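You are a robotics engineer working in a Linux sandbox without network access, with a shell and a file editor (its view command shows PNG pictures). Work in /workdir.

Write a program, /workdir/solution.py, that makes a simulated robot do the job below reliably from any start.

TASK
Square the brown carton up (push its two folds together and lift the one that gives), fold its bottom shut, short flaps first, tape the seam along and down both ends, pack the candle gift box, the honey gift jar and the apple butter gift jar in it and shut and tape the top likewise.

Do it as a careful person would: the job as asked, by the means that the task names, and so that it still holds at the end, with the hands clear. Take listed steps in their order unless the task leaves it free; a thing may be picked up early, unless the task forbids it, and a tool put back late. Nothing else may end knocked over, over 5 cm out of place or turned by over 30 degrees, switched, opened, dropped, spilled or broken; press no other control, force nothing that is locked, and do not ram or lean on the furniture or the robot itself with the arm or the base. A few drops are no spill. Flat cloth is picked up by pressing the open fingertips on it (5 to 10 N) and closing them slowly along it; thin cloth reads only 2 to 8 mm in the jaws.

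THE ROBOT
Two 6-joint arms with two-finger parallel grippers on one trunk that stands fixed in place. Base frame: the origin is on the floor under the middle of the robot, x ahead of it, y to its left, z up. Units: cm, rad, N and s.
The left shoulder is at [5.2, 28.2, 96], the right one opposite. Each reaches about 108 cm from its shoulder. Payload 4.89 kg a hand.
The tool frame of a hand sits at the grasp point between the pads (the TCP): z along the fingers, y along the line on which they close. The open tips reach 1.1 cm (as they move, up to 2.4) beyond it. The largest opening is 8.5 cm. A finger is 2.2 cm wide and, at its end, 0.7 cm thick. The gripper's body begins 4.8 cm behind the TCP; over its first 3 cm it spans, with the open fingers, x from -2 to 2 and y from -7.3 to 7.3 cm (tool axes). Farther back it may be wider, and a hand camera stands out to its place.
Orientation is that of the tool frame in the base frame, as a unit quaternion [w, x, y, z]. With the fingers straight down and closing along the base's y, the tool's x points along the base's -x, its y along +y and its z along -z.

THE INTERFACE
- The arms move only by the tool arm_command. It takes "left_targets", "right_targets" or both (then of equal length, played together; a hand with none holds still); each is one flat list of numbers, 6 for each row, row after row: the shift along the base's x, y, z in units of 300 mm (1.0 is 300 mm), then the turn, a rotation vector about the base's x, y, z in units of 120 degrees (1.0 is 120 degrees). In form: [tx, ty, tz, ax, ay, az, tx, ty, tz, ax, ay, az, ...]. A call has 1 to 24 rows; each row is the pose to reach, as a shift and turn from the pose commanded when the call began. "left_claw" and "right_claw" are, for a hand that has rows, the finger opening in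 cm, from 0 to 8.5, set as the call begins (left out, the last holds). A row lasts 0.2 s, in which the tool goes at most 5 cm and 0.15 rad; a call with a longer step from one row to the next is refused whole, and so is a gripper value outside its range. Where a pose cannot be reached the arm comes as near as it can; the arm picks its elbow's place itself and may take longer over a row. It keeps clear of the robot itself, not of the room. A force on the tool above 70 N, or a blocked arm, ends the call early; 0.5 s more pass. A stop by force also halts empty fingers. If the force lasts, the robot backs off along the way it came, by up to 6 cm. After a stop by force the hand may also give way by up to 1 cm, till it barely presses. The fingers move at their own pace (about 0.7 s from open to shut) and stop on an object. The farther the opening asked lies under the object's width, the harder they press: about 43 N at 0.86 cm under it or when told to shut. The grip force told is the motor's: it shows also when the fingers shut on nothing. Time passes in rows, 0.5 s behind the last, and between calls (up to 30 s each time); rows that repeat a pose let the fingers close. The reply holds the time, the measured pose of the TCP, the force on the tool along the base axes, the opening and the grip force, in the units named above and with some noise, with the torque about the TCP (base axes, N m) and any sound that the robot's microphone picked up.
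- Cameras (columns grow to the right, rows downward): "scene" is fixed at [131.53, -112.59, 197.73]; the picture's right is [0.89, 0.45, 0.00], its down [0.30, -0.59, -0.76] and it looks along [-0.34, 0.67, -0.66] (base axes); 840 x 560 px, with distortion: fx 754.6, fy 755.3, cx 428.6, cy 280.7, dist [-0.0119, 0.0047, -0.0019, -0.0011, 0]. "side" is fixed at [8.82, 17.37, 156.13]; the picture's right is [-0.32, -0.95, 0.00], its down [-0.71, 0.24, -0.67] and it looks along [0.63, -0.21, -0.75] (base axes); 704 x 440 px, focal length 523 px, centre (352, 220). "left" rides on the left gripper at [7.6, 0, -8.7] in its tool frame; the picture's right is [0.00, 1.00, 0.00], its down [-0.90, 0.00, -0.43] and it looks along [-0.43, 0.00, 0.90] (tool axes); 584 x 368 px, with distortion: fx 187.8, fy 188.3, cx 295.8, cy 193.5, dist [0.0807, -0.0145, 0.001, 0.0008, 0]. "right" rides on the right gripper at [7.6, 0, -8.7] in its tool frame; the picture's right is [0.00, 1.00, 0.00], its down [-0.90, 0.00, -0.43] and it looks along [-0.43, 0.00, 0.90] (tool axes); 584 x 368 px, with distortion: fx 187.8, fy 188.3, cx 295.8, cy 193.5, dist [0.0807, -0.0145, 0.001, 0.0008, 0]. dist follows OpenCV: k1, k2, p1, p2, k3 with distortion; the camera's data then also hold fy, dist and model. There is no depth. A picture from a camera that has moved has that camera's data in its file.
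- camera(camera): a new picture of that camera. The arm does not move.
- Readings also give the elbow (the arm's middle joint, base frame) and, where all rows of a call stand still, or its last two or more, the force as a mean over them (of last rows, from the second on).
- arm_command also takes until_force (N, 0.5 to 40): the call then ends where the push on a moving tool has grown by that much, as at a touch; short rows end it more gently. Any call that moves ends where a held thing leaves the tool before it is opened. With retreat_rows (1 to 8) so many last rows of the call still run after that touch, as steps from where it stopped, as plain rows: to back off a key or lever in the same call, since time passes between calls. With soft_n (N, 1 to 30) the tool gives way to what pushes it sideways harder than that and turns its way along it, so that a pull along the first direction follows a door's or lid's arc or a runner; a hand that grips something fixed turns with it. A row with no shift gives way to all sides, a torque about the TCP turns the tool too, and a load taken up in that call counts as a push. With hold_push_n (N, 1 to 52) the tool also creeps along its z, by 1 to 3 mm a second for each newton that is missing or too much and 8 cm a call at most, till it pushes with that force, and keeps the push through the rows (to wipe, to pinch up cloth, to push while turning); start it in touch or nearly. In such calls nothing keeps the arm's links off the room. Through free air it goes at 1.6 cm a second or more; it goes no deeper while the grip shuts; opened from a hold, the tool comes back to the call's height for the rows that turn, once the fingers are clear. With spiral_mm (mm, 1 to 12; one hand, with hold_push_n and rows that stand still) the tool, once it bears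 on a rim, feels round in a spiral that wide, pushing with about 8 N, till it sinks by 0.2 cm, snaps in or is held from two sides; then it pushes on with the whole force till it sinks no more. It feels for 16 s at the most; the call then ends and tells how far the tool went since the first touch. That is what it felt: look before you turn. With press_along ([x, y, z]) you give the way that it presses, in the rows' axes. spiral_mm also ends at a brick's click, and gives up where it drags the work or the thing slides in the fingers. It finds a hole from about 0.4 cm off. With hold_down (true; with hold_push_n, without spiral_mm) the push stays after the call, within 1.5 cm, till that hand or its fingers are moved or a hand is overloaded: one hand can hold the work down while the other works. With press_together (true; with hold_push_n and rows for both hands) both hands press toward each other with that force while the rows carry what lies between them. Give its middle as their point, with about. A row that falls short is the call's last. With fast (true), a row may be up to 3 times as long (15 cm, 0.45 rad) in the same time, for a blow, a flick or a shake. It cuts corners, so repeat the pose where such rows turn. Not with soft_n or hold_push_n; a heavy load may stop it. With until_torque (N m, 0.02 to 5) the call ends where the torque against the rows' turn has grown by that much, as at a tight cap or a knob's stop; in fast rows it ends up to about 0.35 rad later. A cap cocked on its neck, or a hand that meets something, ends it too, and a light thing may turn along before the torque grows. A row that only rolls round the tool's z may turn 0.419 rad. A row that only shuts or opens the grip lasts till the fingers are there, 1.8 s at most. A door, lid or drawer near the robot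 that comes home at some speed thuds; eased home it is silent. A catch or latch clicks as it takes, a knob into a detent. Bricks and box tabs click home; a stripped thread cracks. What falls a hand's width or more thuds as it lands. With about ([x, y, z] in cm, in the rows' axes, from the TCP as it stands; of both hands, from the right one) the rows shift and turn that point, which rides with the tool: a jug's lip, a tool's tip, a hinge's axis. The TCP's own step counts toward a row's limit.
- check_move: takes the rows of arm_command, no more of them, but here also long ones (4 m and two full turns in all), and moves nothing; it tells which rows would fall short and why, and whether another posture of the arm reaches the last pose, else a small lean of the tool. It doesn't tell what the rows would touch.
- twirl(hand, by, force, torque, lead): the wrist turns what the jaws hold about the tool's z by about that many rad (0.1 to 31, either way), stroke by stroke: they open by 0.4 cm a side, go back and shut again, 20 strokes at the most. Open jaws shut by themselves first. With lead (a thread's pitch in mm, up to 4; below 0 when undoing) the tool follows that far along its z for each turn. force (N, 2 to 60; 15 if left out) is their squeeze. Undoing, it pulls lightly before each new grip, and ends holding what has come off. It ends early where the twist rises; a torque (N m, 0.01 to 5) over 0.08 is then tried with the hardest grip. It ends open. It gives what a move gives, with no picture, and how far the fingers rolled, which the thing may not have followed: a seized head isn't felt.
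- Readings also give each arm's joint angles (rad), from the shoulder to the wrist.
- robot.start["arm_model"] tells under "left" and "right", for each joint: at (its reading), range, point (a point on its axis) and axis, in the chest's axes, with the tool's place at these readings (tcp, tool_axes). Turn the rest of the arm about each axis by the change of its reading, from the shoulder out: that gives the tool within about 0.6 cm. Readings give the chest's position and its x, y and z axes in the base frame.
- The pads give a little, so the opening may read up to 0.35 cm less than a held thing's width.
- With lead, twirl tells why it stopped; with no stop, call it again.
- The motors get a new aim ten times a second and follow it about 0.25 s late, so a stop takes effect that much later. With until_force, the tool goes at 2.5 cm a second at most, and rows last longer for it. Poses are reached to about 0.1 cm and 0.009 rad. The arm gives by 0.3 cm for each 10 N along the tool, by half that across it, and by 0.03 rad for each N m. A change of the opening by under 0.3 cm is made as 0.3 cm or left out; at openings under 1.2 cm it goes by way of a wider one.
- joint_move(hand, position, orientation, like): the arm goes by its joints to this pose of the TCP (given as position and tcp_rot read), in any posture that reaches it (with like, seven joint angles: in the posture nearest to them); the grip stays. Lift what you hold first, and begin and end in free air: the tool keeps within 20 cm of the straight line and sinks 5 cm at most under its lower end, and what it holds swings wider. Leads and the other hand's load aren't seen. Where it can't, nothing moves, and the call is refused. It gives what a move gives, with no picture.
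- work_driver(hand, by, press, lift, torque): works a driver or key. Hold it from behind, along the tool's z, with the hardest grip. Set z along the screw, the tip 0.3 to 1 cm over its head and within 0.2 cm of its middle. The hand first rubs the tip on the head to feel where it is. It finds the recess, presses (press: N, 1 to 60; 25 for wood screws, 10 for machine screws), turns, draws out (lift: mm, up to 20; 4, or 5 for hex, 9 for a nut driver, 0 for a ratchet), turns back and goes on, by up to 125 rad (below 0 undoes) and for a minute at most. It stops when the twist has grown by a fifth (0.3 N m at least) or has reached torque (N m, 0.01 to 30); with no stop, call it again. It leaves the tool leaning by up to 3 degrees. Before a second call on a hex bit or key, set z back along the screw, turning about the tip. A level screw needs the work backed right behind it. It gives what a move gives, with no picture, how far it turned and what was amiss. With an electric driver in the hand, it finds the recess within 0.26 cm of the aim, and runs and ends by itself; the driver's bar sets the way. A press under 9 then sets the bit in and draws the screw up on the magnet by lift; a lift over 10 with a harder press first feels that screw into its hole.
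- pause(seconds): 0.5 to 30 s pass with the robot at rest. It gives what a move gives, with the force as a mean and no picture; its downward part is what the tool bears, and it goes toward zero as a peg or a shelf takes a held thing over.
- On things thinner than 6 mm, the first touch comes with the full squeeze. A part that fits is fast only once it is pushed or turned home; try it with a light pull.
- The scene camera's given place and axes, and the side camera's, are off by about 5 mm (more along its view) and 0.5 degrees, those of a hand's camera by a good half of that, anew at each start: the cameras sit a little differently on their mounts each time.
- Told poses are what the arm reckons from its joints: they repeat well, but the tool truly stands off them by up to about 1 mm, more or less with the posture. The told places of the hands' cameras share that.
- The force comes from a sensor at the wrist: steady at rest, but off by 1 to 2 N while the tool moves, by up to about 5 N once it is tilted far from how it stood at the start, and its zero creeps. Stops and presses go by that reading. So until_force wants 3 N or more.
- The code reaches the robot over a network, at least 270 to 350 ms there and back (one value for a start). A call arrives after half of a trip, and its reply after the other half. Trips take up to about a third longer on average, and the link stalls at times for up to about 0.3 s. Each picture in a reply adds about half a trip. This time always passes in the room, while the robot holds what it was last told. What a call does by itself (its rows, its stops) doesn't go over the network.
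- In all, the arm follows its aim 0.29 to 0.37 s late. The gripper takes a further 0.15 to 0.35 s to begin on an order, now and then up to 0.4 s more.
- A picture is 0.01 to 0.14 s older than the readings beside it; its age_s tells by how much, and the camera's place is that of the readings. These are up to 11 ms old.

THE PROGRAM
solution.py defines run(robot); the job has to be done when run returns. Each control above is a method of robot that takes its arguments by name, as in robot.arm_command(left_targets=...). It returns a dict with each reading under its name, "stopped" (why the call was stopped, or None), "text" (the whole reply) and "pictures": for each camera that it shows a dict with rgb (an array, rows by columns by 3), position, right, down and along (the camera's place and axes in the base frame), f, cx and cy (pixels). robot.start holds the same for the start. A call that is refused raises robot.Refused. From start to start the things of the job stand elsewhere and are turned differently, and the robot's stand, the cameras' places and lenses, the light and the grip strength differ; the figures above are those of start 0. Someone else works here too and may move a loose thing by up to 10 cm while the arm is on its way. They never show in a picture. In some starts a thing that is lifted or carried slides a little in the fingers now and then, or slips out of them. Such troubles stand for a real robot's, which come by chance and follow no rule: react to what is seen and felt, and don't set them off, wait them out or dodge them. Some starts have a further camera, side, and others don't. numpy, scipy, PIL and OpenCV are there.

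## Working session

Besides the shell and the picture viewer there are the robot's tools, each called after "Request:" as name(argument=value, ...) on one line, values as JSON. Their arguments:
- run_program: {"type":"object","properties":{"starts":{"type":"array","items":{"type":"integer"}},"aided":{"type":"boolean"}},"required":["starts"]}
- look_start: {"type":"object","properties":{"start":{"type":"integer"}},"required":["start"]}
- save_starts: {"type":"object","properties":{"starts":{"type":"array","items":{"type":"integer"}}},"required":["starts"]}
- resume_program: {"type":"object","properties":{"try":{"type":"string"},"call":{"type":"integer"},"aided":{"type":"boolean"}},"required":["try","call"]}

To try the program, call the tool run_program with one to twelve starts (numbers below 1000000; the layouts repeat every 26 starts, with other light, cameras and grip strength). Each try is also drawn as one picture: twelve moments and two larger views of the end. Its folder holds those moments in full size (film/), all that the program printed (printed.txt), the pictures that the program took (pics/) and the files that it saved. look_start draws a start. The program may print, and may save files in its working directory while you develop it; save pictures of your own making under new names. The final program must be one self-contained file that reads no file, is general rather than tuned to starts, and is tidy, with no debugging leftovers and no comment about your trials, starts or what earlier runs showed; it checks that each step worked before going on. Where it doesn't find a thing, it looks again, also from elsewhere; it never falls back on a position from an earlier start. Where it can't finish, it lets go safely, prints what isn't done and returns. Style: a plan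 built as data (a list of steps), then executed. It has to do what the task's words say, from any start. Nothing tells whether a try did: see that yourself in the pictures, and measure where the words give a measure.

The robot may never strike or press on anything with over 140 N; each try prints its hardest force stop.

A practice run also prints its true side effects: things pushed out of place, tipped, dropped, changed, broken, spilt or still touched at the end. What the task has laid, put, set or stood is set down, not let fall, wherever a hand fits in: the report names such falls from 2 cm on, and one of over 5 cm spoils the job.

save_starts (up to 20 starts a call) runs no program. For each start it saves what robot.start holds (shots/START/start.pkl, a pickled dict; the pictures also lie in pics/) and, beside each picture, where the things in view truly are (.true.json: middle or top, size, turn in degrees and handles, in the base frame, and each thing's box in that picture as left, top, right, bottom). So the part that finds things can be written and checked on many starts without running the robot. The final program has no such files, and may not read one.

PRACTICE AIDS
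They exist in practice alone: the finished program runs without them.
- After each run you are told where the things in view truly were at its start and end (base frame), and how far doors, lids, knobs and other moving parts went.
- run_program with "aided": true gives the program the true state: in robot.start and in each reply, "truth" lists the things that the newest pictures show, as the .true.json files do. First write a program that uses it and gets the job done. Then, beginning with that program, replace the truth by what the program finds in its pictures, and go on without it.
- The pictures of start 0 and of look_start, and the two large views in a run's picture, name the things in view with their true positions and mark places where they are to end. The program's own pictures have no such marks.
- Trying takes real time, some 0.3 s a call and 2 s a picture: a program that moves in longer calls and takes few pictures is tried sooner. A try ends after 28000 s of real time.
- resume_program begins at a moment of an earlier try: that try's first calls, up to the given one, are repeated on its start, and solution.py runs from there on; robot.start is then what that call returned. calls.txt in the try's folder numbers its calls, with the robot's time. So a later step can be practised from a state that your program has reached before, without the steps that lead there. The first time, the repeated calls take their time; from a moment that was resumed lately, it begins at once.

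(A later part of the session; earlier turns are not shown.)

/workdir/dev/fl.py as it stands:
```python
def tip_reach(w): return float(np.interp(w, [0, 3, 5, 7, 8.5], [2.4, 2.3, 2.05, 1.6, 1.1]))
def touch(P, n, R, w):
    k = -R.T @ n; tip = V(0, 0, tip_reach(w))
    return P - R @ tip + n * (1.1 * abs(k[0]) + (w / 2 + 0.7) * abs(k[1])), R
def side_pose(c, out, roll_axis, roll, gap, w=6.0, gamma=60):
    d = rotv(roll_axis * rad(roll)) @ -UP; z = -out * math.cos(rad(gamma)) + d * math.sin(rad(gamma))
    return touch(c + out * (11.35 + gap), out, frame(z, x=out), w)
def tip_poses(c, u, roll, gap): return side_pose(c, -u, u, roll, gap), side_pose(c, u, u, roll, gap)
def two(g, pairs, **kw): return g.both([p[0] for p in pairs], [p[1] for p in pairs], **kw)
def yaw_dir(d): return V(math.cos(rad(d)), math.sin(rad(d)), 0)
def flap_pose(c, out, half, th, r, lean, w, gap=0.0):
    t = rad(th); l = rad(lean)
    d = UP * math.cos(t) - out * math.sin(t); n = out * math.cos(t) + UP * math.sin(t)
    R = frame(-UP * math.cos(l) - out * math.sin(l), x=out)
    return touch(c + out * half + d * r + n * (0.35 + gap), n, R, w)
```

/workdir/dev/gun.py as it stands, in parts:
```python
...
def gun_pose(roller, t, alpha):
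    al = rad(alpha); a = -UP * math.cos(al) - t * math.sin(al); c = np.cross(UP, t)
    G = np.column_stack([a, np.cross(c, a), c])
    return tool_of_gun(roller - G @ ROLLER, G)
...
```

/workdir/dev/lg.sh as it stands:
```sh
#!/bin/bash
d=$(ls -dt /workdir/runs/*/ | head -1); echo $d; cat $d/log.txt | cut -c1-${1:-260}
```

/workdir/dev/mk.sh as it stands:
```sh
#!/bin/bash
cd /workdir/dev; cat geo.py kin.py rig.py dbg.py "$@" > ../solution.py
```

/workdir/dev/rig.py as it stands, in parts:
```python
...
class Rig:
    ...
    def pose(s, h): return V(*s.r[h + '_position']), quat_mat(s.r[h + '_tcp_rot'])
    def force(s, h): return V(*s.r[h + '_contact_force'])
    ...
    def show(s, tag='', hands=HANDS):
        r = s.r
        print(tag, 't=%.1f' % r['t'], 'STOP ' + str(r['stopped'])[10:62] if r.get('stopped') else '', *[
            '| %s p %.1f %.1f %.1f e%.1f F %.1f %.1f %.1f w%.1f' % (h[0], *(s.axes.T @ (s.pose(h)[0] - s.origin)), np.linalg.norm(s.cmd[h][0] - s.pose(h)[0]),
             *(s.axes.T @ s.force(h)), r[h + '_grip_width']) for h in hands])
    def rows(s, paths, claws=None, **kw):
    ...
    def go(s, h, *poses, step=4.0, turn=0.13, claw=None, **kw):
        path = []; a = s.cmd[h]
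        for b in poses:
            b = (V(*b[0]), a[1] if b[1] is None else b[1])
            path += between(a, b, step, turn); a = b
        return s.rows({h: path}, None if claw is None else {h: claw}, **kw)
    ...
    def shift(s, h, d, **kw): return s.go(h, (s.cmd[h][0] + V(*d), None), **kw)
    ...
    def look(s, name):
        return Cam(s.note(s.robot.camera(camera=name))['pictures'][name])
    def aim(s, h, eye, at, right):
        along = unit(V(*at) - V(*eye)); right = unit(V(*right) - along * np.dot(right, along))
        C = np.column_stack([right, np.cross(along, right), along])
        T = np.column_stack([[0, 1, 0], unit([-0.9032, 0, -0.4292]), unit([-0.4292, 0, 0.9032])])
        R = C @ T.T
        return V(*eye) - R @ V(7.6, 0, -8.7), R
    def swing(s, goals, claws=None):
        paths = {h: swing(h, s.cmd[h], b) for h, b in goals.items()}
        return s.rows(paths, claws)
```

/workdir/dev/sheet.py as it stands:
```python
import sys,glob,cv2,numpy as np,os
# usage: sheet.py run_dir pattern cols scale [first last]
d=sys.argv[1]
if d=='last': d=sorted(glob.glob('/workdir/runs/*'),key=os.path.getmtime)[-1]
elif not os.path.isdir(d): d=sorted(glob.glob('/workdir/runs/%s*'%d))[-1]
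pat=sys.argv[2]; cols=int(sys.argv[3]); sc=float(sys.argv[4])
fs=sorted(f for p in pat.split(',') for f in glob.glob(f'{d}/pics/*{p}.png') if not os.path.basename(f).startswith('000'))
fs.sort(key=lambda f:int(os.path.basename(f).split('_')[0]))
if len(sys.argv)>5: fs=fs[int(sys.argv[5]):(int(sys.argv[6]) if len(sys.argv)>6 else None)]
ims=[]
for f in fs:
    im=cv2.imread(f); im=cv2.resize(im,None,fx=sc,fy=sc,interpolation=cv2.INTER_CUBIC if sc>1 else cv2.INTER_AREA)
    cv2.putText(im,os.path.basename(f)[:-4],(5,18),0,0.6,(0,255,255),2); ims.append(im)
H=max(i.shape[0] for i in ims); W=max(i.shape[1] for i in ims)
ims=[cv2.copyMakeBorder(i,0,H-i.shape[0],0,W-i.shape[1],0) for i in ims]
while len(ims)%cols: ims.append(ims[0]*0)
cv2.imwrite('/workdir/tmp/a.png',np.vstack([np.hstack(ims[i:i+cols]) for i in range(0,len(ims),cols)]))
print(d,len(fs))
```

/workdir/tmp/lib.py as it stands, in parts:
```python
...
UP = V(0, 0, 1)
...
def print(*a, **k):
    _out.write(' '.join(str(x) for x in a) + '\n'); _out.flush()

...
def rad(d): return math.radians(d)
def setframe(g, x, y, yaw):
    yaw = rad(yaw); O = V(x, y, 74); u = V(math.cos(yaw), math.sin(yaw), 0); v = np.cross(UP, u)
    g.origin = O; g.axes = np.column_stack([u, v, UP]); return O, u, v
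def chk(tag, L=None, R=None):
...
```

```bash
cd /workdir; dev/lg.sh 170; python3 dev/sheet.py last scene,right 3 0.8
```

```text
/workdir/runs/031_start18/
   !! ['heard: rip']
 t=346.3  | l p -5.4 7.5 20.8 e0.0 F -1.0 0.9 13.5 w0.0 | r p -21.0 -0.5 36.0 e0.4 F 2.9 -2.0 3.4 w2.2
     F [ 2.9 -2.   3.4] T [ 0.13 -0.44  0.42] w 2.2 34.6
   !! ['heard: rip']
(-10, 0.5) t=348.0  | l p -5.4 7.5 20.8 e0.0 F -1.7 1.4 13.5 w0.0 | r p -22.0 -0.5 36.0 e0.4 F 3.2 -1.4 3.7 w2.2
(-10.7, 0.2) t=350.0  | l p -5.4 7.5 20.8 e0.0 F -0.8 1.3 13.3 w0.0 | r p -23.3 -0.5 35.5 e0.6 F 2.5 -1.5 6.4 w2.2
(-11.3, -0.3) t=352.0  | l p -5.4 7.5 20.8 e0.0 F -1.0 1.6 13.1 w0.0 | r p -24.5 -0.5 34.7 e0.7 F 3.9 -1.2 9.3 w2.2
(-11.6, -1.0) t=354.0  | l p -5.4 7.5 20.8 e0.0 F -0.5 1.1 13.0 w0.0 | r p -25.4 -0.6 33.7 e1.0 F 0.6 -0.7 14.5 w2.3
(-11.6, -2) t=356.2  | l p -5.4 7.5 20.8 e0.0 F -1.0 0.7 13.5 w0.0 | r p -25.9 -0.6 32.1 e0.8 F 1.1 0.2 13.0 w2.5
(-11.6, -4) t=359.1  | l p -5.4 7.5 20.8 e0.0 F -1.0 0.7 13.2 w0.0 | r p -26.6 -0.6 29.3 e0.7 F 1.3 0.0 11.5 w3.0
(-11.6, -6) t=361.5  | l p -5.4 7.5 20.8 e0.0 F -1.1 0.7 13.5 w0.0 | r p -26.7 -0.5 27.3 e0.8 F 1.3 -0.7 10.8 w3.4
   T  wall None bot - - - - top - - - - c None None None ?
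50 t=363.6  | l p -5.4 7.5 20.8 e0.0 F -0.9 0.7 13.6 w0.0 | r p -25.3 -0.6 28.7 e0.8 F 0.4 -1.1 9.9 w3.5
45 t=365.2  | l p -5.4 7.5 20.8 e0.0 F -0.9 0.8 13.5 w0.0 | r p -23.9 -0.6 29.8 e0.7 F 0.4 -0.4 10.7 w3.5
40 t=366.8  | l p -5.4 7.5 20.8 e0.0 F -0.6 0.6 13.2 w0.0 | r p -22.7 -0.5 31.0 e0.9 F 0.4 -0.3 11.0 w3.6
35 t=368.4  | l p -5.4 7.5 20.8 e0.0 F -1.0 0.8 13.5 w0.0 | r p -21.3 -0.6 31.7 e0.8 F 0.1 0.1 11.2 w3.8
30 t=369.8  | l p -5.4 7.5 20.8 e0.0 F -0.8 0.7 13.3 w0.0 | r p -19.9 -0.5 32.3 e0.8 F 0.4 0.1 9.6 w3.8
 t=371.3  | l p -5.4 7.5 20.8 e0.0 F -0.5 0.6 13.3 w0.0 | r p -20.2 -0.5 31.8 e0.9 F 1.9 0.9 13.0 w3.9
 t=373.0  | l p -5.4 7.5 20.8 e0.0 F -0.6 0.7 13.1 w0.0 | r p -20.7 -0.5 31.2 e0.9 F 2.2 0.9 13.4 w4.0
 t=374.6  | l p -5.4 7.4 20.8 e0.1 F -0.9 -0.6 13.4 w0.0 | r p -21.3 -0.5 30.5 e1.0 F 4.0 2.1 14.5 w4.1
 t=376.1  | l p -5.4 7.4 20.8 e0.1 F -1.1 -1.5 13.7 w0.0 | r p -21.7 -0.5 29.9 e1.0 F 5.0 2.7 15.2 w4.2
 t=378.2  | l p -5.4 7.5 20.8 e0.1 F -1.4 -0.1 13.5 w0.0 | r p -23.0 -0.5 29.7 e0.8 F 7.0 0.4 12.0 w4.3
 t=379.8  | l p -5.4 7.5 20.8 e0.1 F -1.1 0.4 13.3 w0.0 | r p -24.5 -0.5 29.7 e0.8 F 7.6 -0.8 11.6 w4.3
 t=381.4  | l p -5.4 7.5 20.8 e0.0 F -1.1 1.0 13.0 w0.0 | r p -26.0 -0.5 29.6 e0.7 F 8.1 -0.9 11.1 w4.3
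   !! ['heard: snap']
 t=383.2  | l p -5.3 7.5 20.8 e0.0 F -0.6 1.6 13.6 w0.0 | r p -27.7 -0.4 28.9 e0.2 F 1.7 -0.9 -4.0 w2.2
 t=384.8  | l p -5.3 7.5 20.8 e0.0 F -0.6 1.5 13.6 w0.0 | r p -29.2 -0.5 29.0 e0.3 F 2.0 -0.8 -4.6 w2.2
 t=386.4  | l p -5.3 7.5 20.8 e0.0 F -0.7 1.1 13.5 w0.0 | r p -30.8 -0.5 29.0 e0.3 F 1.8 -0.9 -4.3 w2.2
/workdir/runs/031_start18 3
```

View /workdir/tmp/a.png

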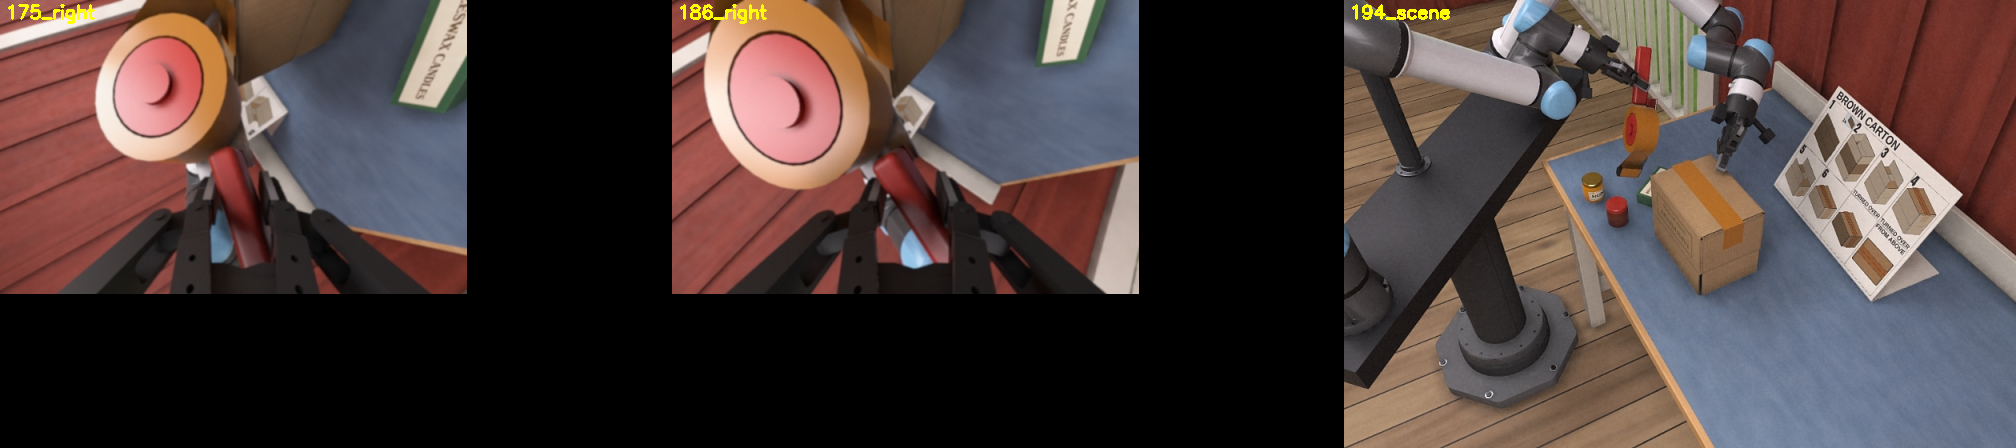

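```bash
cd /workdir/dev; cat > e15.py <<'EOF'
def run(robot):
    g = Rig(robot); O, u, v = setframe(g, 69.9, -1.8, -44)
    g.shift('left', (0, 0, 4), step=1); g.shift('left', v * 5 - u * 15 + UP * 10)
    g.shift('right', -u * 3 + UP * 12); g.shift('right', u * 40 - v * 5)
    C = O + u * 32 - v * 2
    def at(z, al): return gun_pose(C + UP * z, -u, al)
    g.go('right', at(22, 0))
    for al, z0 in ((0, 1.25), (25, 1.25), (45, 1.25), (-20, 1.25), (-30, 1.25)):
        chk(al, None, at(z0, al))
        g.go('right', at(4, al), at(z0 + 1.0, al)); g.rows({'right': [g.cmd['right']] * 5}); f0 = g.force('right')[2]; out = []
        for d in np.arange(0.6, -1.5, -0.2):
            g.rows({'right': [at(z0 + d, al)] * 4}); f = g.force('right')[2] - f0; out.append('%.1f:%.1f' % (d, f))
            if f > 5: break
        print(al, *out)
        g.go('right', at(4, al))
    g.go('right', at(12, 0)); g.look('scene'); g.look('side')
EOF
./mk.sh st.py gun.py fl.py e15.py
```

```text
(no output)
```

Request:
resume_program(try="028_start18", call=137)

```text
start 18: the program ran to its end; ended at 517 s after 79 calls; force stops 0; side effects: none; picture: runs/032_start18/film.png
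truly, at the start (base frame, cm): brown carton middle [72.0, -9.8, 74.2], turned -39.0 degrees; candle gift box middle [52.3, 15.0, 75.6], turned 80.0 degrees; brown carton inside top [68.8, -13.6, 81.8], turned -39.0 degrees; honey gift jar middle [37.5, 8.6, 77.0], turned 74.0 degrees; apple butter gift jar middle [46.7, 2.0, 77.0], turned -151.0 degrees; brown carton left bottom flap middle [63.6, -14.5, 74.8], turned to 0.0 degrees (shut 90.0, open 0.0); brown carton front bottom flap middle [66.0, -17.0, 74.2], turned to 0.0 degrees (shut 90.0, open 0.0); brown carton left top flap middle [75.0, -0.6, 74.8], turned to 0.0 degrees (shut 90.0, open 0.0); brown carton back bottom flap middle [77.6, -26.5, 75.1], turned to 0.0 degrees (shut 90.0, open 0.0); brown carton front top flap middle [77.9, -2.5, 74.2], turned to 0.0 degrees (shut 90.0, open 0.0); brown carton left wall middle [69.3, -7.5, 74.8], turned to 2.0 degrees (shut 90.0, open 0.0); brown carton right bottom flap middle [80.6, -28.5, 74.4], turned to -0.0 degrees (shut 90.0, open 0.0); leaflet middle [102.3, 16.4, 87.3], turned -49.0 degrees
truly, at the end (base frame, cm): brown carton middle [64.5, -7.2, 87.1], turned -44.0 degrees; candle gift box middle [52.3, 15.0, 75.6], turned 80.0 degrees; brown carton inside top [69.9, -1.7, 92.1], turned -44.0 degrees; honey gift jar middle [37.5, 8.6, 77.0], turned 74.0 degrees; apple butter gift jar middle [46.7, 2.0, 77.0], turned -151.0 degrees; brown carton back bottom flap middle [72.6, 1.0, 92.7], turned to 90.3 degrees (shut 90.0, open 0.0); brown carton left wall middle [61.9, 6.1, 87.1], turned to 89.9 degrees (shut 90.0, open 0.0); brown carton back wall middle [75.2, 3.8, 87.1], turned to 90.1 degrees (shut 90.0, open 0.0); brown carton front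 bottom flap middle [67.2, -4.5, 92.7], turned to 90.3 degrees (shut 90.0, open 0.0); brown carton right bottom flap middle [75.2, -6.9, 92.3], turned to 90.0 degrees (shut 90.0, open 0.0); brown carton left top flap middle [61.9, 6.1, 78.2], turned to -0.0 degrees (shut 90.0, open 0.0); brown carton right wall middle [77.9, -9.5, 87.1], turned to 89.9 degrees (shut 90.0, open 0.0); brown carton back top flap middle [75.2, 3.7, 77.8], turned to 1.4 degrees (shut 90.0, open 0.0); brown carton right top flap middle [77.9, -9.5, 78.2], turned to -0.0 degrees (shut 90.0, open 0.0); brown carton front top flap middle [64.6, -7.2, 77.8], turned to 0.7 degrees (shut 90.0, open 0.0); red tape gun middle [109.0, -49.2, 76.7], turned 176.0 degrees
truly, parts that move: brown carton left bottom flap turns from 90 (shut) to 0 (open) degrees: 0 at the start, 0 to 90 on the way, 90 at the end; brown carton front bottom flap turns from 90 (shut) to 0 (open) degrees: 0 at the start, 0 to 90.3 on the way, 90.3 at the end; brown carton left top flap turns from 90 (shut) to 0 (open) degrees: 0 at the start, 0 to 0 on the way, -0 at the end; brown carton back bottom flap turns from 90 (shut) to 0 (open) degrees: 0 at the start, 0 to 90.3 on the way, 90.3 at the end; brown carton front top flap turns from 90 (shut) to 0 (open) degrees: 0 at the start, 0 to 0.7 on the way, 0.7 at the end; brown carton left wall turns from 90 (shut) to 0 (open) degrees: 2 at the start, 2 to 89.9 on the way, 89.9 at the end; brown carton right bottom flap turns from 90 (shut) to 0 (open) degrees: -0 at the start, -0 to 90 on the way, 90 at the end; brown carton back wall turns from 90 (shut) to 0 (open) degrees: 90.1 at the start, 90.1 to 90.1 on the way, 90.1 at the end
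```

```bash
cd /workdir; dev/lg.sh 170; python3 dev/sheet.py last scene,side 2 1
```

```text
/workdir/runs/032_start18/
   !! ['left hand out of reach, approached as far as the arm can: row 4 (row 4: joint 6 at its end (1 is at the shoulder); short by 1.4 cm and 0.017 rad)']
   !! ['heard: snap']
   !! ['heard: thud']
   (left the tool)
   chk 0 r q[-0.2  0.8  1.2  2.6  1.  -0.8] reach 14.9 low 19.8
0 0.6:-0.2 0.4:-0.2 0.2:-0.2 -0.0:-0.5 -0.2:-0.5 -0.4:0.1 -0.6:-0.2 -0.8:-0.1 -1.0:-0.1 -1.2:-0.6 -1.4:-0.2
   chk 25 r q[-0.   0.7  1.6  3.1  1.3 -0.9] reach 24.0 low 19.1
25 0.6:0.2 0.4:0.1 0.2:0.4 -0.0:-0.2 -0.2:0.1 -0.4:0.1 -0.6:-0.2 -0.8:0.2 -1.0:0.1 -1.2:-0.1 -1.4:-0.2
   chk 45 r q[ 0.1  0.8  1.7  3.5  1.5 -1. ] reach 28.4 low 15.2
45 0.6:-0.1 0.4:-0.1 0.2:-0.2 -0.0:-0.1 -0.2:0.0 -0.4:0.2 -0.6:-0.2 -0.8:-0.1 -1.0:-0.3 -1.2:-0.4 -1.4:-0.5
   chk -20 r q[-0.2  1.   0.8  2.1  0.7 -0.8] reach 6.8 low 17.4
-20 0.6:0.3 0.4:0.0 0.2:0.2 -0.0:0.0 -0.2:-0.1 -0.4:0.0 -0.6:-0.1 -0.8:0.2 -1.0:-0.1 -1.2:-0.3 -1.4:0.1
   chk -30 r q[-0.3  1.2  0.5  1.8  0.7 -0.8] reach 2.8 low 15.3
-30 0.6:-0.1 0.4:0.1 0.2:-0.2 -0.0:0.1 -0.2:-0.1 -0.4:0.1 -0.6:0.1 -0.8:0.2 -1.0:-0.1 -1.2:-0.2 -1.4:0.4
/workdir/runs/032_start18 2
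```

```bash
cd /workdir; ls runs/032_start18/film; sed -n 136,146p runs/032_start18/calls.txt; cat runs/032_start18/printed.txt | head -20
```

```text
00_371s.png
01_393s.png
02_393s.png
03_413s.png
04_435s.png
05_458s.png
06_458s.png
07_483s.png
08_509s.png
09_516s.png
10_516s.png
11_517s.png
136 371.2 s arm_command
137 374.2 s arm_command
138 375.9 s arm_command
139 377.9 s arm_command
140 379.7 s arm_command
141 383.0 s arm_command
142 385.1 s arm_command
143 387.3 s arm_command
144 389.6 s arm_command
145 392.5 s arm_command
146 394.3 s arm_command
```

View /workdir/runs/032_start18/film.png

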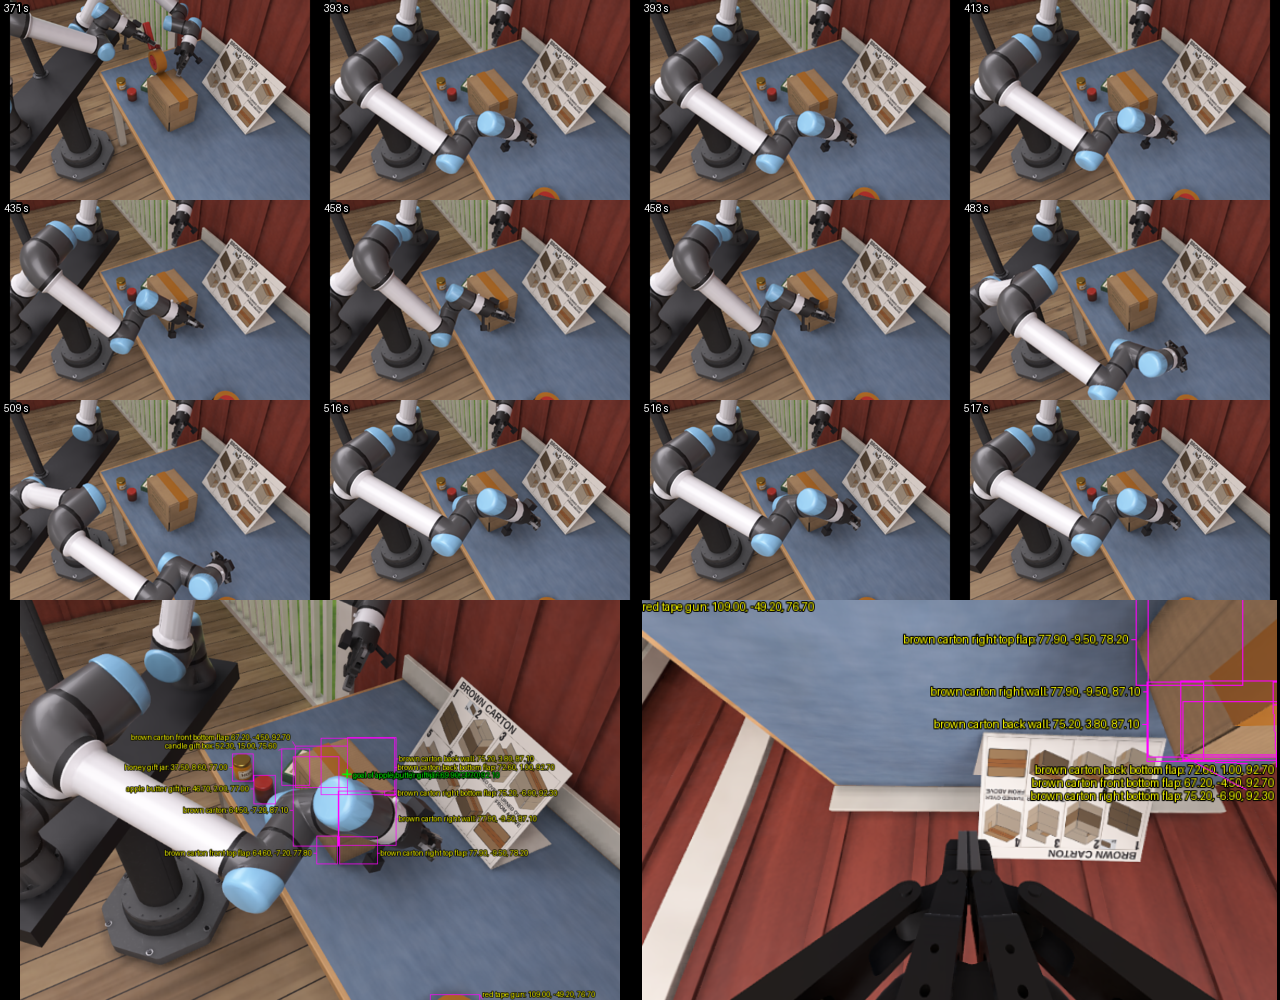

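```bash
cd /workdir/dev
cat > e15.py <<'EOF'
def run(robot):
    g = Rig(robot); O, u, v = setframe(g, 69.9, -1.8, -44)
    C = O + u * 32 - v * 2
    def at(z, al): return gun_pose(C + UP * z, -u, al)
    g.go('right', at(25, 10), step=2, turn=0.07); g.show()
    if g.r['right_grip_width'] < 1: return
    for al, z0 in ((0, 1.25), (25, 1.25), (45, 1.25), (-20, 1.25), (-30, 1.25)):
        g.go('right', at(4, al), at(z0 + 1.0, al), step=2, turn=0.07); g.rows({'right': [g.cmd['right']] * 5}); f0 = g.force('right')[2]; out = []
        for d in np.arange(0.6, -1.5, -0.2):
            g.rows({'right': [at(z0 + d, al)] * 4}); f = g.force('right')[2] - f0; out.append('%.1f:%.1f' % (d, f))
            if f > 5: break
        print(al, *out); g.show()
        g.go('right', at(4, al), step=2)
    g.go('right', at(12, 0), step=2, turn=0.07); g.look('scene'); g.look('side'); g.look('right')
EOF
./mk.sh st.py gun.py fl.py e15.py
```

```text
(no output)
```

Request:
resume_program(try="032_start18", call=140)

```text
start 18: the program ran to its end; ended at 479 s after 52 calls; force stops 0; side effects: gift gun is still touched; picture: runs/033_start18/film.png
truly, at the start (base frame, cm): brown carton middle [72.0, -9.8, 74.2], turned -39.0 degrees; candle gift box middle [52.3, 15.0, 75.6], turned 80.0 degrees; brown carton inside top [68.8, -13.6, 81.8], turned -39.0 degrees; honey gift jar middle [37.5, 8.6, 77.0], turned 74.0 degrees; apple butter gift jar middle [46.7, 2.0, 77.0], turned -151.0 degrees; brown carton left bottom flap middle [63.6, -14.5, 74.8], turned to 0.0 degrees (shut 90.0, open 0.0); brown carton front bottom flap middle [66.0, -17.0, 74.2], turned to 0.0 degrees (shut 90.0, open 0.0); brown carton left top flap middle [75.0, -0.6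, 74.8], turned to 0.0 degrees (shut 90.0, open 0.0); brown carton back bottom flap middle [77.6, -26.5, 75.1], turned to 0.0 degrees (shut 90.0, open 0.0); brown carton front top flap middle [77.9, -2.5, 74.2], turned to 0.0 degrees (shut 90.0, open 0.0); brown carton left wall middle [69.3, -7.5, 74.8], turned to 2.0 degrees (shut 90.0, open 0.0); brown carton right bottom flap middle [80.6, -28.5, 74.4], turned to -0.0 degrees (shut 90.0, open 0.0); leaflet middle [102.3, 16.4, 87.3], turned -49.0 degrees
truly, at the end (base frame, cm): brown carton middle [64.5, -7.2, 87.1], turned -44.0 degrees; candle gift box middle [52.3, 15.0, 75.6], turned 80.0 degrees; brown carton inside top [69.9, -1.7, 92.1], turned -44.0 degrees; honey gift jar middle [37.5, 8.6, 77.0], turned 74.0 degrees; apple butter gift jar middle [46.7, 2.0, 77.0], turned -151.0 degrees; red tape gun middle [95.1, -28.7, 100.1], turned 146.0 degrees; brown carton back bottom flap middle [72.6, 1.0, 92.7], turned to 90.3 degrees (shut 90.0, open 0.0); brown carton left wall middle [61.9, 6.1, 87.1], turned to 89.9 degrees (shut 90.0, open 0.0); brown carton back wall middle [75.2, 3.8, 87.1], turned to 90.1 degrees (shut 90.0, open 0.0); brown carton front bottom flap middle [67.2, -4.5, 92.7], turned to 90.3 degrees (shut 90.0, open 0.0); brown carton right bottom flap middle [75.2, -6.9, 92.3], turned to 90.0 degrees (shut 90.0, open 0.0); brown carton left top flap middle [61.9, 6.1, 78.2], turned to -0.0 degrees (shut 90.0, open 0.0); brown carton right wall middle [77.9, -9.5, 87.1], turned to 89.9 degrees (shut 90.0, open 0.0); brown carton back top flap middle [75.2, 3.7, 77.8], turned to 1.4 degrees (shut 90.0, open 0.0); brown carton right top flap middle [77.9, -9.5, 78.2], turned to -0.0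 degrees (shut 90.0, open 0.0); brown carton front top flap middle [64.6, -7.2, 77.8], turned to 0.7 degrees (shut 90.0, open 0.0)
truly, parts that move: brown carton left bottom flap turns from 90 (shut) to 0 (open) degrees: 0 at the start, 0 to 90 on the way, 90 at the end; brown carton front bottom flap turns from 90 (shut) to 0 (open) degrees: 0 at the start, 0 to 90.3 on the way, 90.3 at the end; brown carton left top flap turns from 90 (shut) to 0 (open) degrees: 0 at the start, 0 to 0 on the way, -0 at the end; brown carton back bottom flap turns from 90 (shut) to 0 (open) degrees: 0 at the start, 0 to 90.3 on the way, 90.3 at the end; brown carton front top flap turns from 90 (shut) to 0 (open) degrees: 0 at the start, 0 to 0.7 on the way, 0.7 at the end; brown carton left wall turns from 90 (shut) to 0 (open) degrees: 2 at the start, 2 to 89.9 on the way, 89.9 at the end; brown carton right bottom flap turns from 90 (shut) to 0 (open) degrees: -0 at the start, -0 to 90 on the way, 90 at the end; brown carton back wall turns from 90 (shut) to 0 (open) degrees: 90.1 at the start, 90.1 to 90.1 on the way, 90.1 at the end
```

```bash
cd /workdir; dev/lg.sh 170; python3 dev/sheet.py last scene,side 2 1
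```

```text
/workdir/runs/033_start18/
 t=387.9  | l p -16.2 11.0 31.4 e0.0 F 0.6 2.0 -3.8 w0.0 | r p 31.8 -2.5 45.1 e0.1 F 1.7 -0.5 -4.1 w2.2
0 0.6:-0.3 0.4:-0.1 0.2:-0.6 -0.0:-0.3 -0.2:3.0 -0.4:8.3
 t=404.0  | l p -16.2 11.0 31.4 e0.0 F 0.2 1.8 -3.9 w0.0 | r p 35.2 -2.5 21.1 e0.3 F 2.5 -0.5 4.7 w2.2
25 0.6:-0.1 0.4:-0.1 0.2:0.3 -0.0:1.9 -0.2:6.0
 t=418.9  | l p -16.2 11.0 31.4 e0.0 F 0.4 1.6 -3.5 w0.0 | r p 26.4 -2.5 20.6 e0.2 F 1.2 -0.9 2.4 w2.2
45 0.6:0.2 0.4:0.7 0.2:0.1 -0.0:1.9 -0.2:4.6 -0.4:7.0
 t=435.4  | l p -16.2 11.0 31.4 e0.0 F 0.7 1.8 -3.4 w0.0 | r p 20.1 -2.5 17.4 e0.2 F 1.1 -1.4 3.2 w2.2
-20 0.6:-0.5 0.4:-0.5 0.2:-0.1 -0.0:-0.2 -0.2:1.0 -0.4:4.9 -0.6:8.3
 t=456.0  | l p -16.2 11.0 31.4 e0.0 F 0.7 2.0 -3.3 w0.0 | r p 41.8 -2.5 18.5 e0.2 F 2.4 -0.2 4.5 w2.2
-30 0.6:0.4 0.4:0.7 0.2:0.5 -0.0:0.3 -0.2:0.5 -0.4:3.4 -0.6:5.7
 t=473.7  | l p -16.2 11.0 31.4 e0.0 F 0.8 1.8 -3.3 w0.0 | r p 44.8 -2.5 16.4 e0.1 F 2.1 0.7 1.0 w2.2
/workdir/runs/033_start18 2
```

```bash
cd /workdir/dev; sed -i 's/^ROLLER = .*/ROLLER = V(23.35, -3.45, 0)/' gun.py; cat >> gun.py <<'EOF'
def roll_pose(O, t, x, z, phi, f, al):
    n = -t * math.cos(rad(phi)) + UP * math.sin(rad(phi))
    a = -UP * math.cos(rad(al)) - t * math.sin(rad(al)); b = np.cross(np.cross(UP, t), a)
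    give = f * (0.04 * a * (a @ n) + 0.12 * b * (b @ n))
    return gun_pose(O - t * x + UP * z + n * 1.25 - give, t, al)
def edge(x0, top, phi, r=0.45):
    return x0 - math.copysign(r, x0) + r * math.cos(rad(phi)), top - r + r * math.sin(rad(phi))
EOF
cat > e14.py <<'EOF'
def run(robot):
    g = Rig(robot); O, u, v = setframe(g, 69.9, -1.8, -44)
    top = 18.85; r = 1.25; t = -u
    g.cmd['right'] = (g.pose('right')[0] - UP * 0.4, gun_pose(O, t, 20)[1])
    g.go('right', roll_pose(O, t, -9, top, 90, 5, 45), step=1.0); g.show()
    for phi, al in ((90, 48), (110, 50), (130, 52), (150, 54), (170, 56)):
        g.go('right', roll_pose(O, t, *edge(-11.4, top, phi), phi, 3.5, al), step=0.3); g.show(phi)
    for z in (1.0, 2.5, 4, 6):
        g.go('right', roll_pose(O, t, -11.4, top - z, 180, 6, 56), step=0.5); g.show(z)
    g.look('right')
    for al in (50, 45, 40, 35, 30, 25):
        blade = 2.9 * math.cos(rad(al)) - 1.1 * math.sin(rad(al))
        g.go('right', roll_pose(O, t, -11.4 - max(0, blade - 1.25), top - 6, 180, 4, al), step=0.8); g.show(al)
    for k in range(4):
        g.shift('right', -u * 0.3 - UP * 0.7, step=0.3); g.show()
    for k in range(8):
        g.shift('right', -u * 1.5, step=0.5); g.show()
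    g.look('scene'); g.look('right')
EOF
./mk.sh st.py gun.py fl.py e14.py
```

```text
(no output)
```

Request:
resume_program(try="028_start18", call=121)

```text
start 18: the program ran to its end; ended at 394 s after 31 calls; force stops 0; side effects: gift carton back bottom is still touched; gift gun is still touched; picture: runs/034_start18/film.png
truly, at the start (base frame, cm): brown carton middle [72.0, -9.8, 74.2], turned -39.0 degrees; candle gift box middle [52.3, 15.0, 75.6], turned 80.0 degrees; brown carton inside top [68.8, -13.6, 81.8], turned -39.0 degrees; honey gift jar middle [37.5, 8.6, 77.0], turned 74.0 degrees; apple butter gift jar middle [46.7, 2.0, 77.0], turned -151.0 degrees; brown carton left bottom flap middle [63.6, -14.5, 74.8], turned to 0.0 degrees (shut 90.0, open 0.0); brown carton front bottom flap middle [66.0, -17.0, 74.2], turned to 0.0 degrees (shut 90.0, open 0.0); brown carton left top flap middle [75.0, -0.6, 74.8], turned to 0.0 degrees (shut 90.0, open 0.0); brown carton back bottom flap middle [77.6, -26.5, 75.1], turned to 0.0 degrees (shut 90.0, open 0.0); brown carton front top flap middle [77.9, -2.5, 74.2], turned to 0.0 degrees (shut 90.0, open 0.0); brown carton left wall middle [69.3, -7.5, 74.8], turned to 2.0 degrees (shut 90.0, open 0.0); brown carton right bottom flap middle [80.6, -28.5, 74.4], turned to -0.0 degrees (shut 90.0, open 0.0); leaflet middle [102.3, 16.4, 87.3], turned -49.0 degrees
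truly, at the end (base frame, cm): brown carton middle [64.8, -7.4, 87.2], turned -44.0 degrees; candle gift box middle [52.3, 15.0, 75.6], turned 80.0 degrees; brown carton inside top [70.1, -1.9, 92.1], turned -44.0 degrees; honey gift jar middle [37.5, 8.6, 77.0], turned 74.0 degrees; apple butter gift jar middle [46.7, 2.0, 77.0], turned -151.0 degrees; brown carton back bottom flap middle [72.7, 0.9, 92.7], turned to 90.3 degrees (shut 90.0, open 0.0); brown carton left bottom flap middle [64.8, 3.2, 92.3], turned to 90.0 degrees (shut 90.0, open 0.0); red tape gun middle [50.1, 17.4, 99.1], turned -45.0 degrees; brown carton back wall middle [75.4, 3.7, 87.1], turned to 90.0 degrees (shut 90.0, open 0.0); brown carton left wall middle [62.0, 5.8, 87.1], turned to 90.0 degrees (shut 90.0, open 0.0); brown carton front bottom flap middle [67.4, -4.7, 92.7], turned to 90.2 degrees (shut 90.0, open 0.0); brown carton right bottom flap middle [75.4, -7.0, 92.3], turned to 90.0 degrees (shut 90.0, open 0.0); brown carton back top flap middle [75.3, 3.6, 77.8], turned to 1.3 degrees (shut 90.0, open 0.0); brown carton left top flap middle [62.0, 5.8, 78.2], turned to -0.0 degrees (shut 90.0, open 0.0); brown carton right wall middle [78.2, -9.6, 87.2], turned to 90.0 degrees (shut 90.0, open 0.0); brown carton front top flap middle [64.8, -7.4, 77.8], turned to 0.7 degrees (shut 90.0, open 0.0)
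truly, parts that move: brown carton left bottom flap turns from 90 (shut) to 0 (open) degrees: 0 at the start, 0 to 90 on the way, 90 at the end; brown carton front bottom flap turns from 90 (shut) to 0 (open) degrees: 0 at the start, 0 to 90.3 on the way, 90.2 at the end; brown carton left top flap turns from 90 (shut) to 0 (open) degrees: 0 at the start, 0 to 0 on the way, -0 at the end; brown carton back bottom flap turns from 90 (shut) to 0 (open) degrees: 0 at the start, 0 to 90.3 on the way, 90.3 at the end; brown carton front top flap turns from 90 (shut) to 0 (open) degrees: 0 at the start, 0 to 1.2 on the way, 0.7 at the end; brown carton left wall turns from 90 (shut) to 0 (open) degrees: 2 at the start, 2 to 90 on the way, 90 at the end; brown carton right bottom flap turns from 90 (shut) to 0 (open) degrees: -0 at the start, -0 to 90 on the way, 90 at the end; brown carton right wall turns from 90 (shut) to 0 (open) degrees: 89.9 at the start, 89.9 to 90 on the way, 90 at the end
```

```bash
cd /workdir; dev/lg.sh 170; python3 dev/sheet.py last scene,right 3 0.8
```

```text
/workdir/runs/034_start18/
   !! ['heard: rip']
 t=346.2  | l p -5.4 7.5 20.8 e0.0 F -1.0 1.6 13.3 w0.0 | r p -20.8 -0.3 36.2 e0.1 F 2.4 -1.8 0.8 w2.2
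   !! ['heard: rip']
90 t=349.3  | l p -5.4 7.5 20.8 e0.0 F -0.9 1.4 13.3 w0.0 | r p -23.6 -0.4 35.7 e0.1 F 1.5 -1.3 0.9 w2.2
110 t=351.1  | l p -5.4 7.5 20.8 e0.0 F -1.1 1.2 13.9 w0.0 | r p -24.6 -0.3 35.0 e0.2 F 1.2 -1.4 -2.1 w2.2
130 t=353.0  | l p -5.4 7.5 20.8 e0.0 F -1.5 1.2 13.8 w0.0 | r p -25.5 -0.3 34.5 e0.1 F 2.4 -1.7 -3.6 w2.2
150 t=354.7  | l p -5.3 7.5 20.8 e0.0 F -1.3 1.4 13.8 w0.0 | r p -26.3 -0.4 33.7 e0.0 F 2.1 -1.7 -4.0 w2.2
170 t=356.5  | l p -5.3 7.5 20.8 e0.0 F -1.1 1.4 13.7 w0.0 | r p -27.0 -0.4 32.8 e0.1 F -0.4 -1.8 -2.0 w2.2
   !! ['heard: rip']
1.0 t=357.8  | l p -5.3 7.5 20.8 e0.0 F -1.0 1.5 13.9 w0.0 | r p -26.9 -0.4 32.0 e0.2 F -0.7 -1.7 -3.0 w2.2
2.5 t=359.4  | l p -5.3 7.5 20.8 e0.0 F -1.0 1.2 13.5 w0.0 | r p -26.9 -0.4 30.5 e0.1 F -1.2 -2.0 -2.9 w2.2
4 t=361.0  | l p -5.3 7.5 20.8 e0.0 F -0.9 1.6 13.6 w0.0 | r p -26.9 -0.3 29.0 e0.1 F -0.8 -1.6 -2.9 w2.2
6 t=362.7  | l p -5.3 7.5 20.8 e0.0 F -0.9 1.5 13.7 w0.0 | r p -26.9 -0.4 27.0 e0.1 F -1.2 -1.7 -3.1 w2.2
50 t=364.9  | l p -5.3 7.5 20.8 e0.0 F -1.4 1.9 13.7 w0.0 | r p -25.4 -0.4 28.4 e0.1 F 0.4 -1.6 -4.3 w2.2
45 t=366.6  | l p -5.3 7.5 20.8 e0.0 F -0.8 1.5 13.6 w0.0 | r p -24.0 -0.3 29.5 e0.1 F 0.1 -1.6 -4.9 w2.2
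   !! ['heard: snap']
40 t=368.8  | l p -5.3 7.5 20.8 e0.0 F -0.7 1.7 13.6 w0.0 | r p -22.7 -0.3 30.4 e0.1 F -0.7 -0.8 -3.5 w2.2
35 t=370.4  | l p -5.3 7.5 20.8 e0.0 F -0.5 1.8 13.5 w0.0 | r p -21.4 -0.3 31.3 e0.2 F -3.2 -0.9 -2.1 w2.2
30 t=371.7  | l p -5.3 7.5 20.8 e0.0 F -0.2 2.0 13.4 w0.0 | r p -20.2 -0.4 32.2 e0.4 F -5.2 -0.3 -0.4 w2.2
25 t=373.1  | l p -5.3 7.5 20.8 e0.0 F 0.9 2.2 13.0 w0.0 | r p -18.8 -0.4 32.9 e0.6 F -8.4 -0.8 4.1 w2.2
 t=374.7  | l p -5.3 7.5 20.8 e0.0 F 2.2 2.1 12.5 w0.0 | r p -19.2 -0.4 32.4 e0.9 F -10.8 -0.4 9.1 w2.2
 t=376.4  | l p -5.3 7.5 20.8 e0.1 F 3.7 2.2 12.3 w0.0 | r p -19.6 -0.4 31.9 e1.0 F -13.0 -1.3 11.6 w2.2
 t=377.9  | l p -5.3 7.5 20.8 e0.1 F 5.2 2.1 11.4 w0.0 | r p -20.0 -0.4 31.4 e1.3 F -15.2 -0.7 14.3 w2.2
 t=379.6  | l p -5.2 7.5 20.8 e0.2 F 7.0 2.3 11.6 w0.0 | r p -20.4 -0.4 30.8 e1.4 F -17.8 -0.8 16.1 w2.2
 t=381.2  | l p -5.2 7.5 20.8 e0.2 F 5.8 1.5 12.7 w0.0 | r p -21.2 -0.3 29.9 e0.3 F -2.6 -0.7 0.8 w2.2
 t=383.0  | l p -5.2 7.5 20.8 e0.2 F 4.3 1.3 13.3 w0.0 | r p -22.5 -0.3 29.6 e0.2 F 1.8 -0.7 -4.2 w2.2
 t=384.5  | l p -5.2 7.5 20.8 e0.2 F 4.3 1.5 13.2 w0.0 | r p -24.1 -0.2 29.7 e0.2 F 2.2 -1.1 -4.3 w2.2
 t=386.1  | l p -5.2 7.5 20.8 e0.2 F 4.5 1.4 13.0 w0.0 | r p -25.5 -0.2 29.6 e0.2 F 2.3 -0.8 -3.7 w2.2
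 t=387.6  | l p -5.2 7.5 20.8 e0.2 F 4.5 1.3 13.1 w0.0 | r p -27.0 -0.3 29.6 e0.1 F 2.3 -1.1 -4.3 w2.2
 t=389.3  | l p -5.2 7.5 20.8 e0.1 F 4.3 1.4 13.2 w0.0 | r p -28.5 -0.3 29.6 e0.1 F 2.2 -0.9 -4.1 w2.2
 t=390.9  | l p -5.2 7.5 20.8 e0.1 F 4.3 1.4 12.9 w0.0 | r p -30.1 -0.3 29.6 e0.1 F 2.0 -0.7 -4.3 w2.2
 t=392.4  | l p -5.2 7.5 20.8 e0.1 F 4.1 1.4 13.0 w0.0 | r p -31.5 -0.3 29.6 e0.1 F 2.3 -0.8 -4.0 w2.2
/workdir/runs/034_start18 3
```

View /workdir/tmp/a.png

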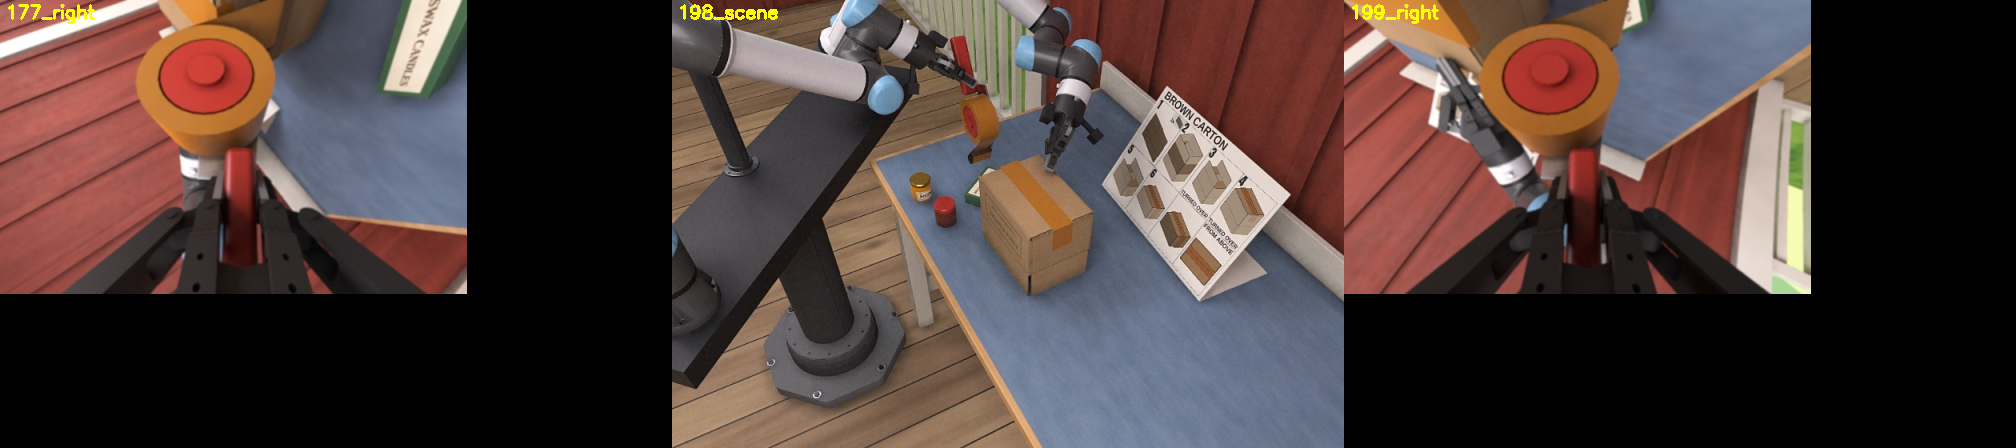

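```bash
cd /workdir/dev; sed -n 121,136p ../runs/034_start18/calls.txt | tr '\n' ';'; cat > e13.py <<'EOF'
def run(robot):
    g = Rig(robot); O, u, v = setframe(g, 69.9, -1.8, -44)
    g.shift('right', -u * 4, step=1); g.show(); g.shift('right', UP * 8, step=2)
    g.shift('left', (0, 0, 4), step=1)
    g.shift('right', -v * 14 + u * 40, step=2)
    P = g.aim('left', O - u * 24 + v * 3 + UP * 29, O - u * 11.35 + UP * 12, -v)
    chk('look', P, g.cmd['right'])
    g.go('left', (g.cmd['left'][0] + UP * 8 - u * 15, None)); g.swing({'left': P}, claws={'left': 8.5}); g.show(); g.look('left'); g.look('scene')
EOF
./mk.sh st.py gun.py fl.py e13.py
```

```text
121 342.4 s arm_command;122 346.2 s arm_command;123 349.3 s arm_command;124 351.1 s arm_command;125 353.0 s arm_command;126 354.7 s arm_command;127 356.5 s arm_command;128 357.8 s arm_command;129 359.4 s arm_command;130 361.0 s arm_command;131 362.7 s arm_command;132 363.0 s camera;133 364.9 s arm_command;134 366.6 s arm_command;135 368.8 s arm_command;136 370.4 s arm_command;
```

Request:
resume_program(try="034_start18", call=135)

```text
start 18: the program ran to its end; ended at 395 s after 9 calls; force stops 0; side effects: gift gun is still touched; picture: runs/035_start18/film.png
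truly, at the start (base frame, cm): brown carton middle [72.0, -9.8, 74.2], turned -39.0 degrees; candle gift box middle [52.3, 15.0, 75.6], turned 80.0 degrees; brown carton inside top [68.8, -13.6, 81.8], turned -39.0 degrees; honey gift jar middle [37.5, 8.6, 77.0], turned 74.0 degrees; apple butter gift jar middle [46.7, 2.0, 77.0], turned -151.0 degrees; brown carton left bottom flap middle [63.6, -14.5, 74.8], turned to 0.0 degrees (shut 90.0, open 0.0); brown carton front bottom flap middle [66.0, -17.0, 74.2], turned to 0.0 degrees (shut 90.0, open 0.0); brown carton left top flap middle [75.0, -0.6, 74.8], turned to 0.0 degrees (shut 90.0, open 0.0); brown carton back bottom flap middle [77.6, -26.5, 75.1], turned to 0.0 degrees (shut 90.0, open 0.0); brown carton front top flap middle [77.9, -2.5, 74.2], turned to 0.0 degrees (shut 90.0, open 0.0); brown carton left wall middle [69.3, -7.5, 74.8], turned to 2.0 degrees (shut 90.0, open 0.0); brown carton right bottom flap middle [80.6, -28.5, 74.4], turned to -0.0 degrees (shut 90.0, open 0.0); leaflet middle [102.3, 16.4, 87.3], turned -49.0 degrees
truly, at the end (base frame, cm): brown carton middle [64.5, -7.2, 87.1], turned -44.0 degrees; candle gift box middle [52.3, 15.0, 75.6], turned 80.0 degrees; brown carton inside top [69.9, -1.7, 92.1], turned -44.0 degrees; honey gift jar middle [37.5, 8.6, 77.0], turned 74.0 degrees; apple butter gift jar middle [46.7, 2.0, 77.0], turned -151.0 degrees; red tape gun middle [73.7, -24.7, 108.6], turned -43.0 degrees; brown carton left wall middle [61.9, 6.1, 87.1], turned to 89.9 degrees (shut 90.0, open 0.0); brown carton left bottom flap middle [64.6, 3.4, 92.3], turned to 90.0 degrees (shut 90.0, open 0.0); brown carton left top flap middle [61.9, 6.1, 78.2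], turned to -0.0 degrees (shut 90.0, open 0.0); brown carton back bottom flap middle [72.6, 1.1, 92.7], turned to 90.3 degrees (shut 90.0, open 0.0); brown carton front bottom flap middle [67.2, -4.5, 92.7], turned to 90.3 degrees (shut 90.0, open 0.0); brown carton back wall middle [75.3, 3.8, 87.1], turned to 90.1 degrees (shut 90.0, open 0.0); brown carton right bottom flap middle [75.2, -6.9, 92.3], turned to 90.0 degrees (shut 90.0, open 0.0); brown carton back top flap middle [75.2, 3.7, 77.8], turned to 1.4 degrees (shut 90.0, open 0.0); brown carton front top flap middle [64.6, -7.2, 77.8], turned to 0.6 degrees (shut 90.0, open 0.0); brown carton right wall middle [77.9, -9.5, 87.1], turned to 89.9 degrees (shut 90.0, open 0.0)
truly, parts that move: brown carton left bottom flap turns from 90 (shut) to 0 (open) degrees: 0 at the start, 0 to 90 on the way, 90 at the end; brown carton front bottom flap turns from 90 (shut) to 0 (open) degrees: 0 at the start, 0 to 90.3 on the way, 90.3 at the end; brown carton left top flap turns from 90 (shut) to 0 (open) degrees: 0 at the start, 0 to 0 on the way, -0 at the end; brown carton back bottom flap turns from 90 (shut) to 0 (open) degrees: 0 at the start, 0 to 90.3 on the way, 90.3 at the end; brown carton front top flap turns from 90 (shut) to 0 (open) degrees: 0 at the start, 0 to 1.2 on the way, 0.6 at the end; brown carton left wall turns from 90 (shut) to 0 (open) degrees: 2 at the start, 2 to 89.9 on the way, 89.9 at the end; brown carton right bottom flap turns from 90 (shut) to 0 (open) degrees: -0 at the start, -0 to 90 on the way, 90 at the end; brown carton right wall turns from 90 (shut) to 0 (open) degrees: 89.9 at the start, 89.9 to 89.9 on the way, 89.9 at the end
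```

```bash
cd /workdir; dev/lg.sh 170; python3 dev/sheet.py last scene,left 2 1.2
```

```text
/workdir/runs/035_start18/
 t=370.8  | l p -5.3 7.5 20.8 e0.0 F -0.6 1.8 13.5 w0.0 | r p -26.6 -0.3 30.3 e0.1 F 2.2 -1.2 -3.5 w2.2
   chk look l q[-0.   0.5  2.4  3.7  0.8  2.7] reach 51.5 low 16.4 r q[ 0.1  0.1  2.   3.1  1.4 -1. ] reach 37.2 low 36.7 gap 35.2
   !! ['left hand out of reach, approached as far as the arm can: row 5 (row 5: joint 6 at its end (1 is at the shoulder); short by 2.1 cm and 0.017 rad)']
 t=393.5  | l p -20.0 1.5 18.3 e0.1 F 1.6 1.5 -2.5 w8.5 | r p 13.3 -14.3 38.4 e0.1 F 2.2 -1.0 -3.9 w2.2
/workdir/runs/035_start18 2
```

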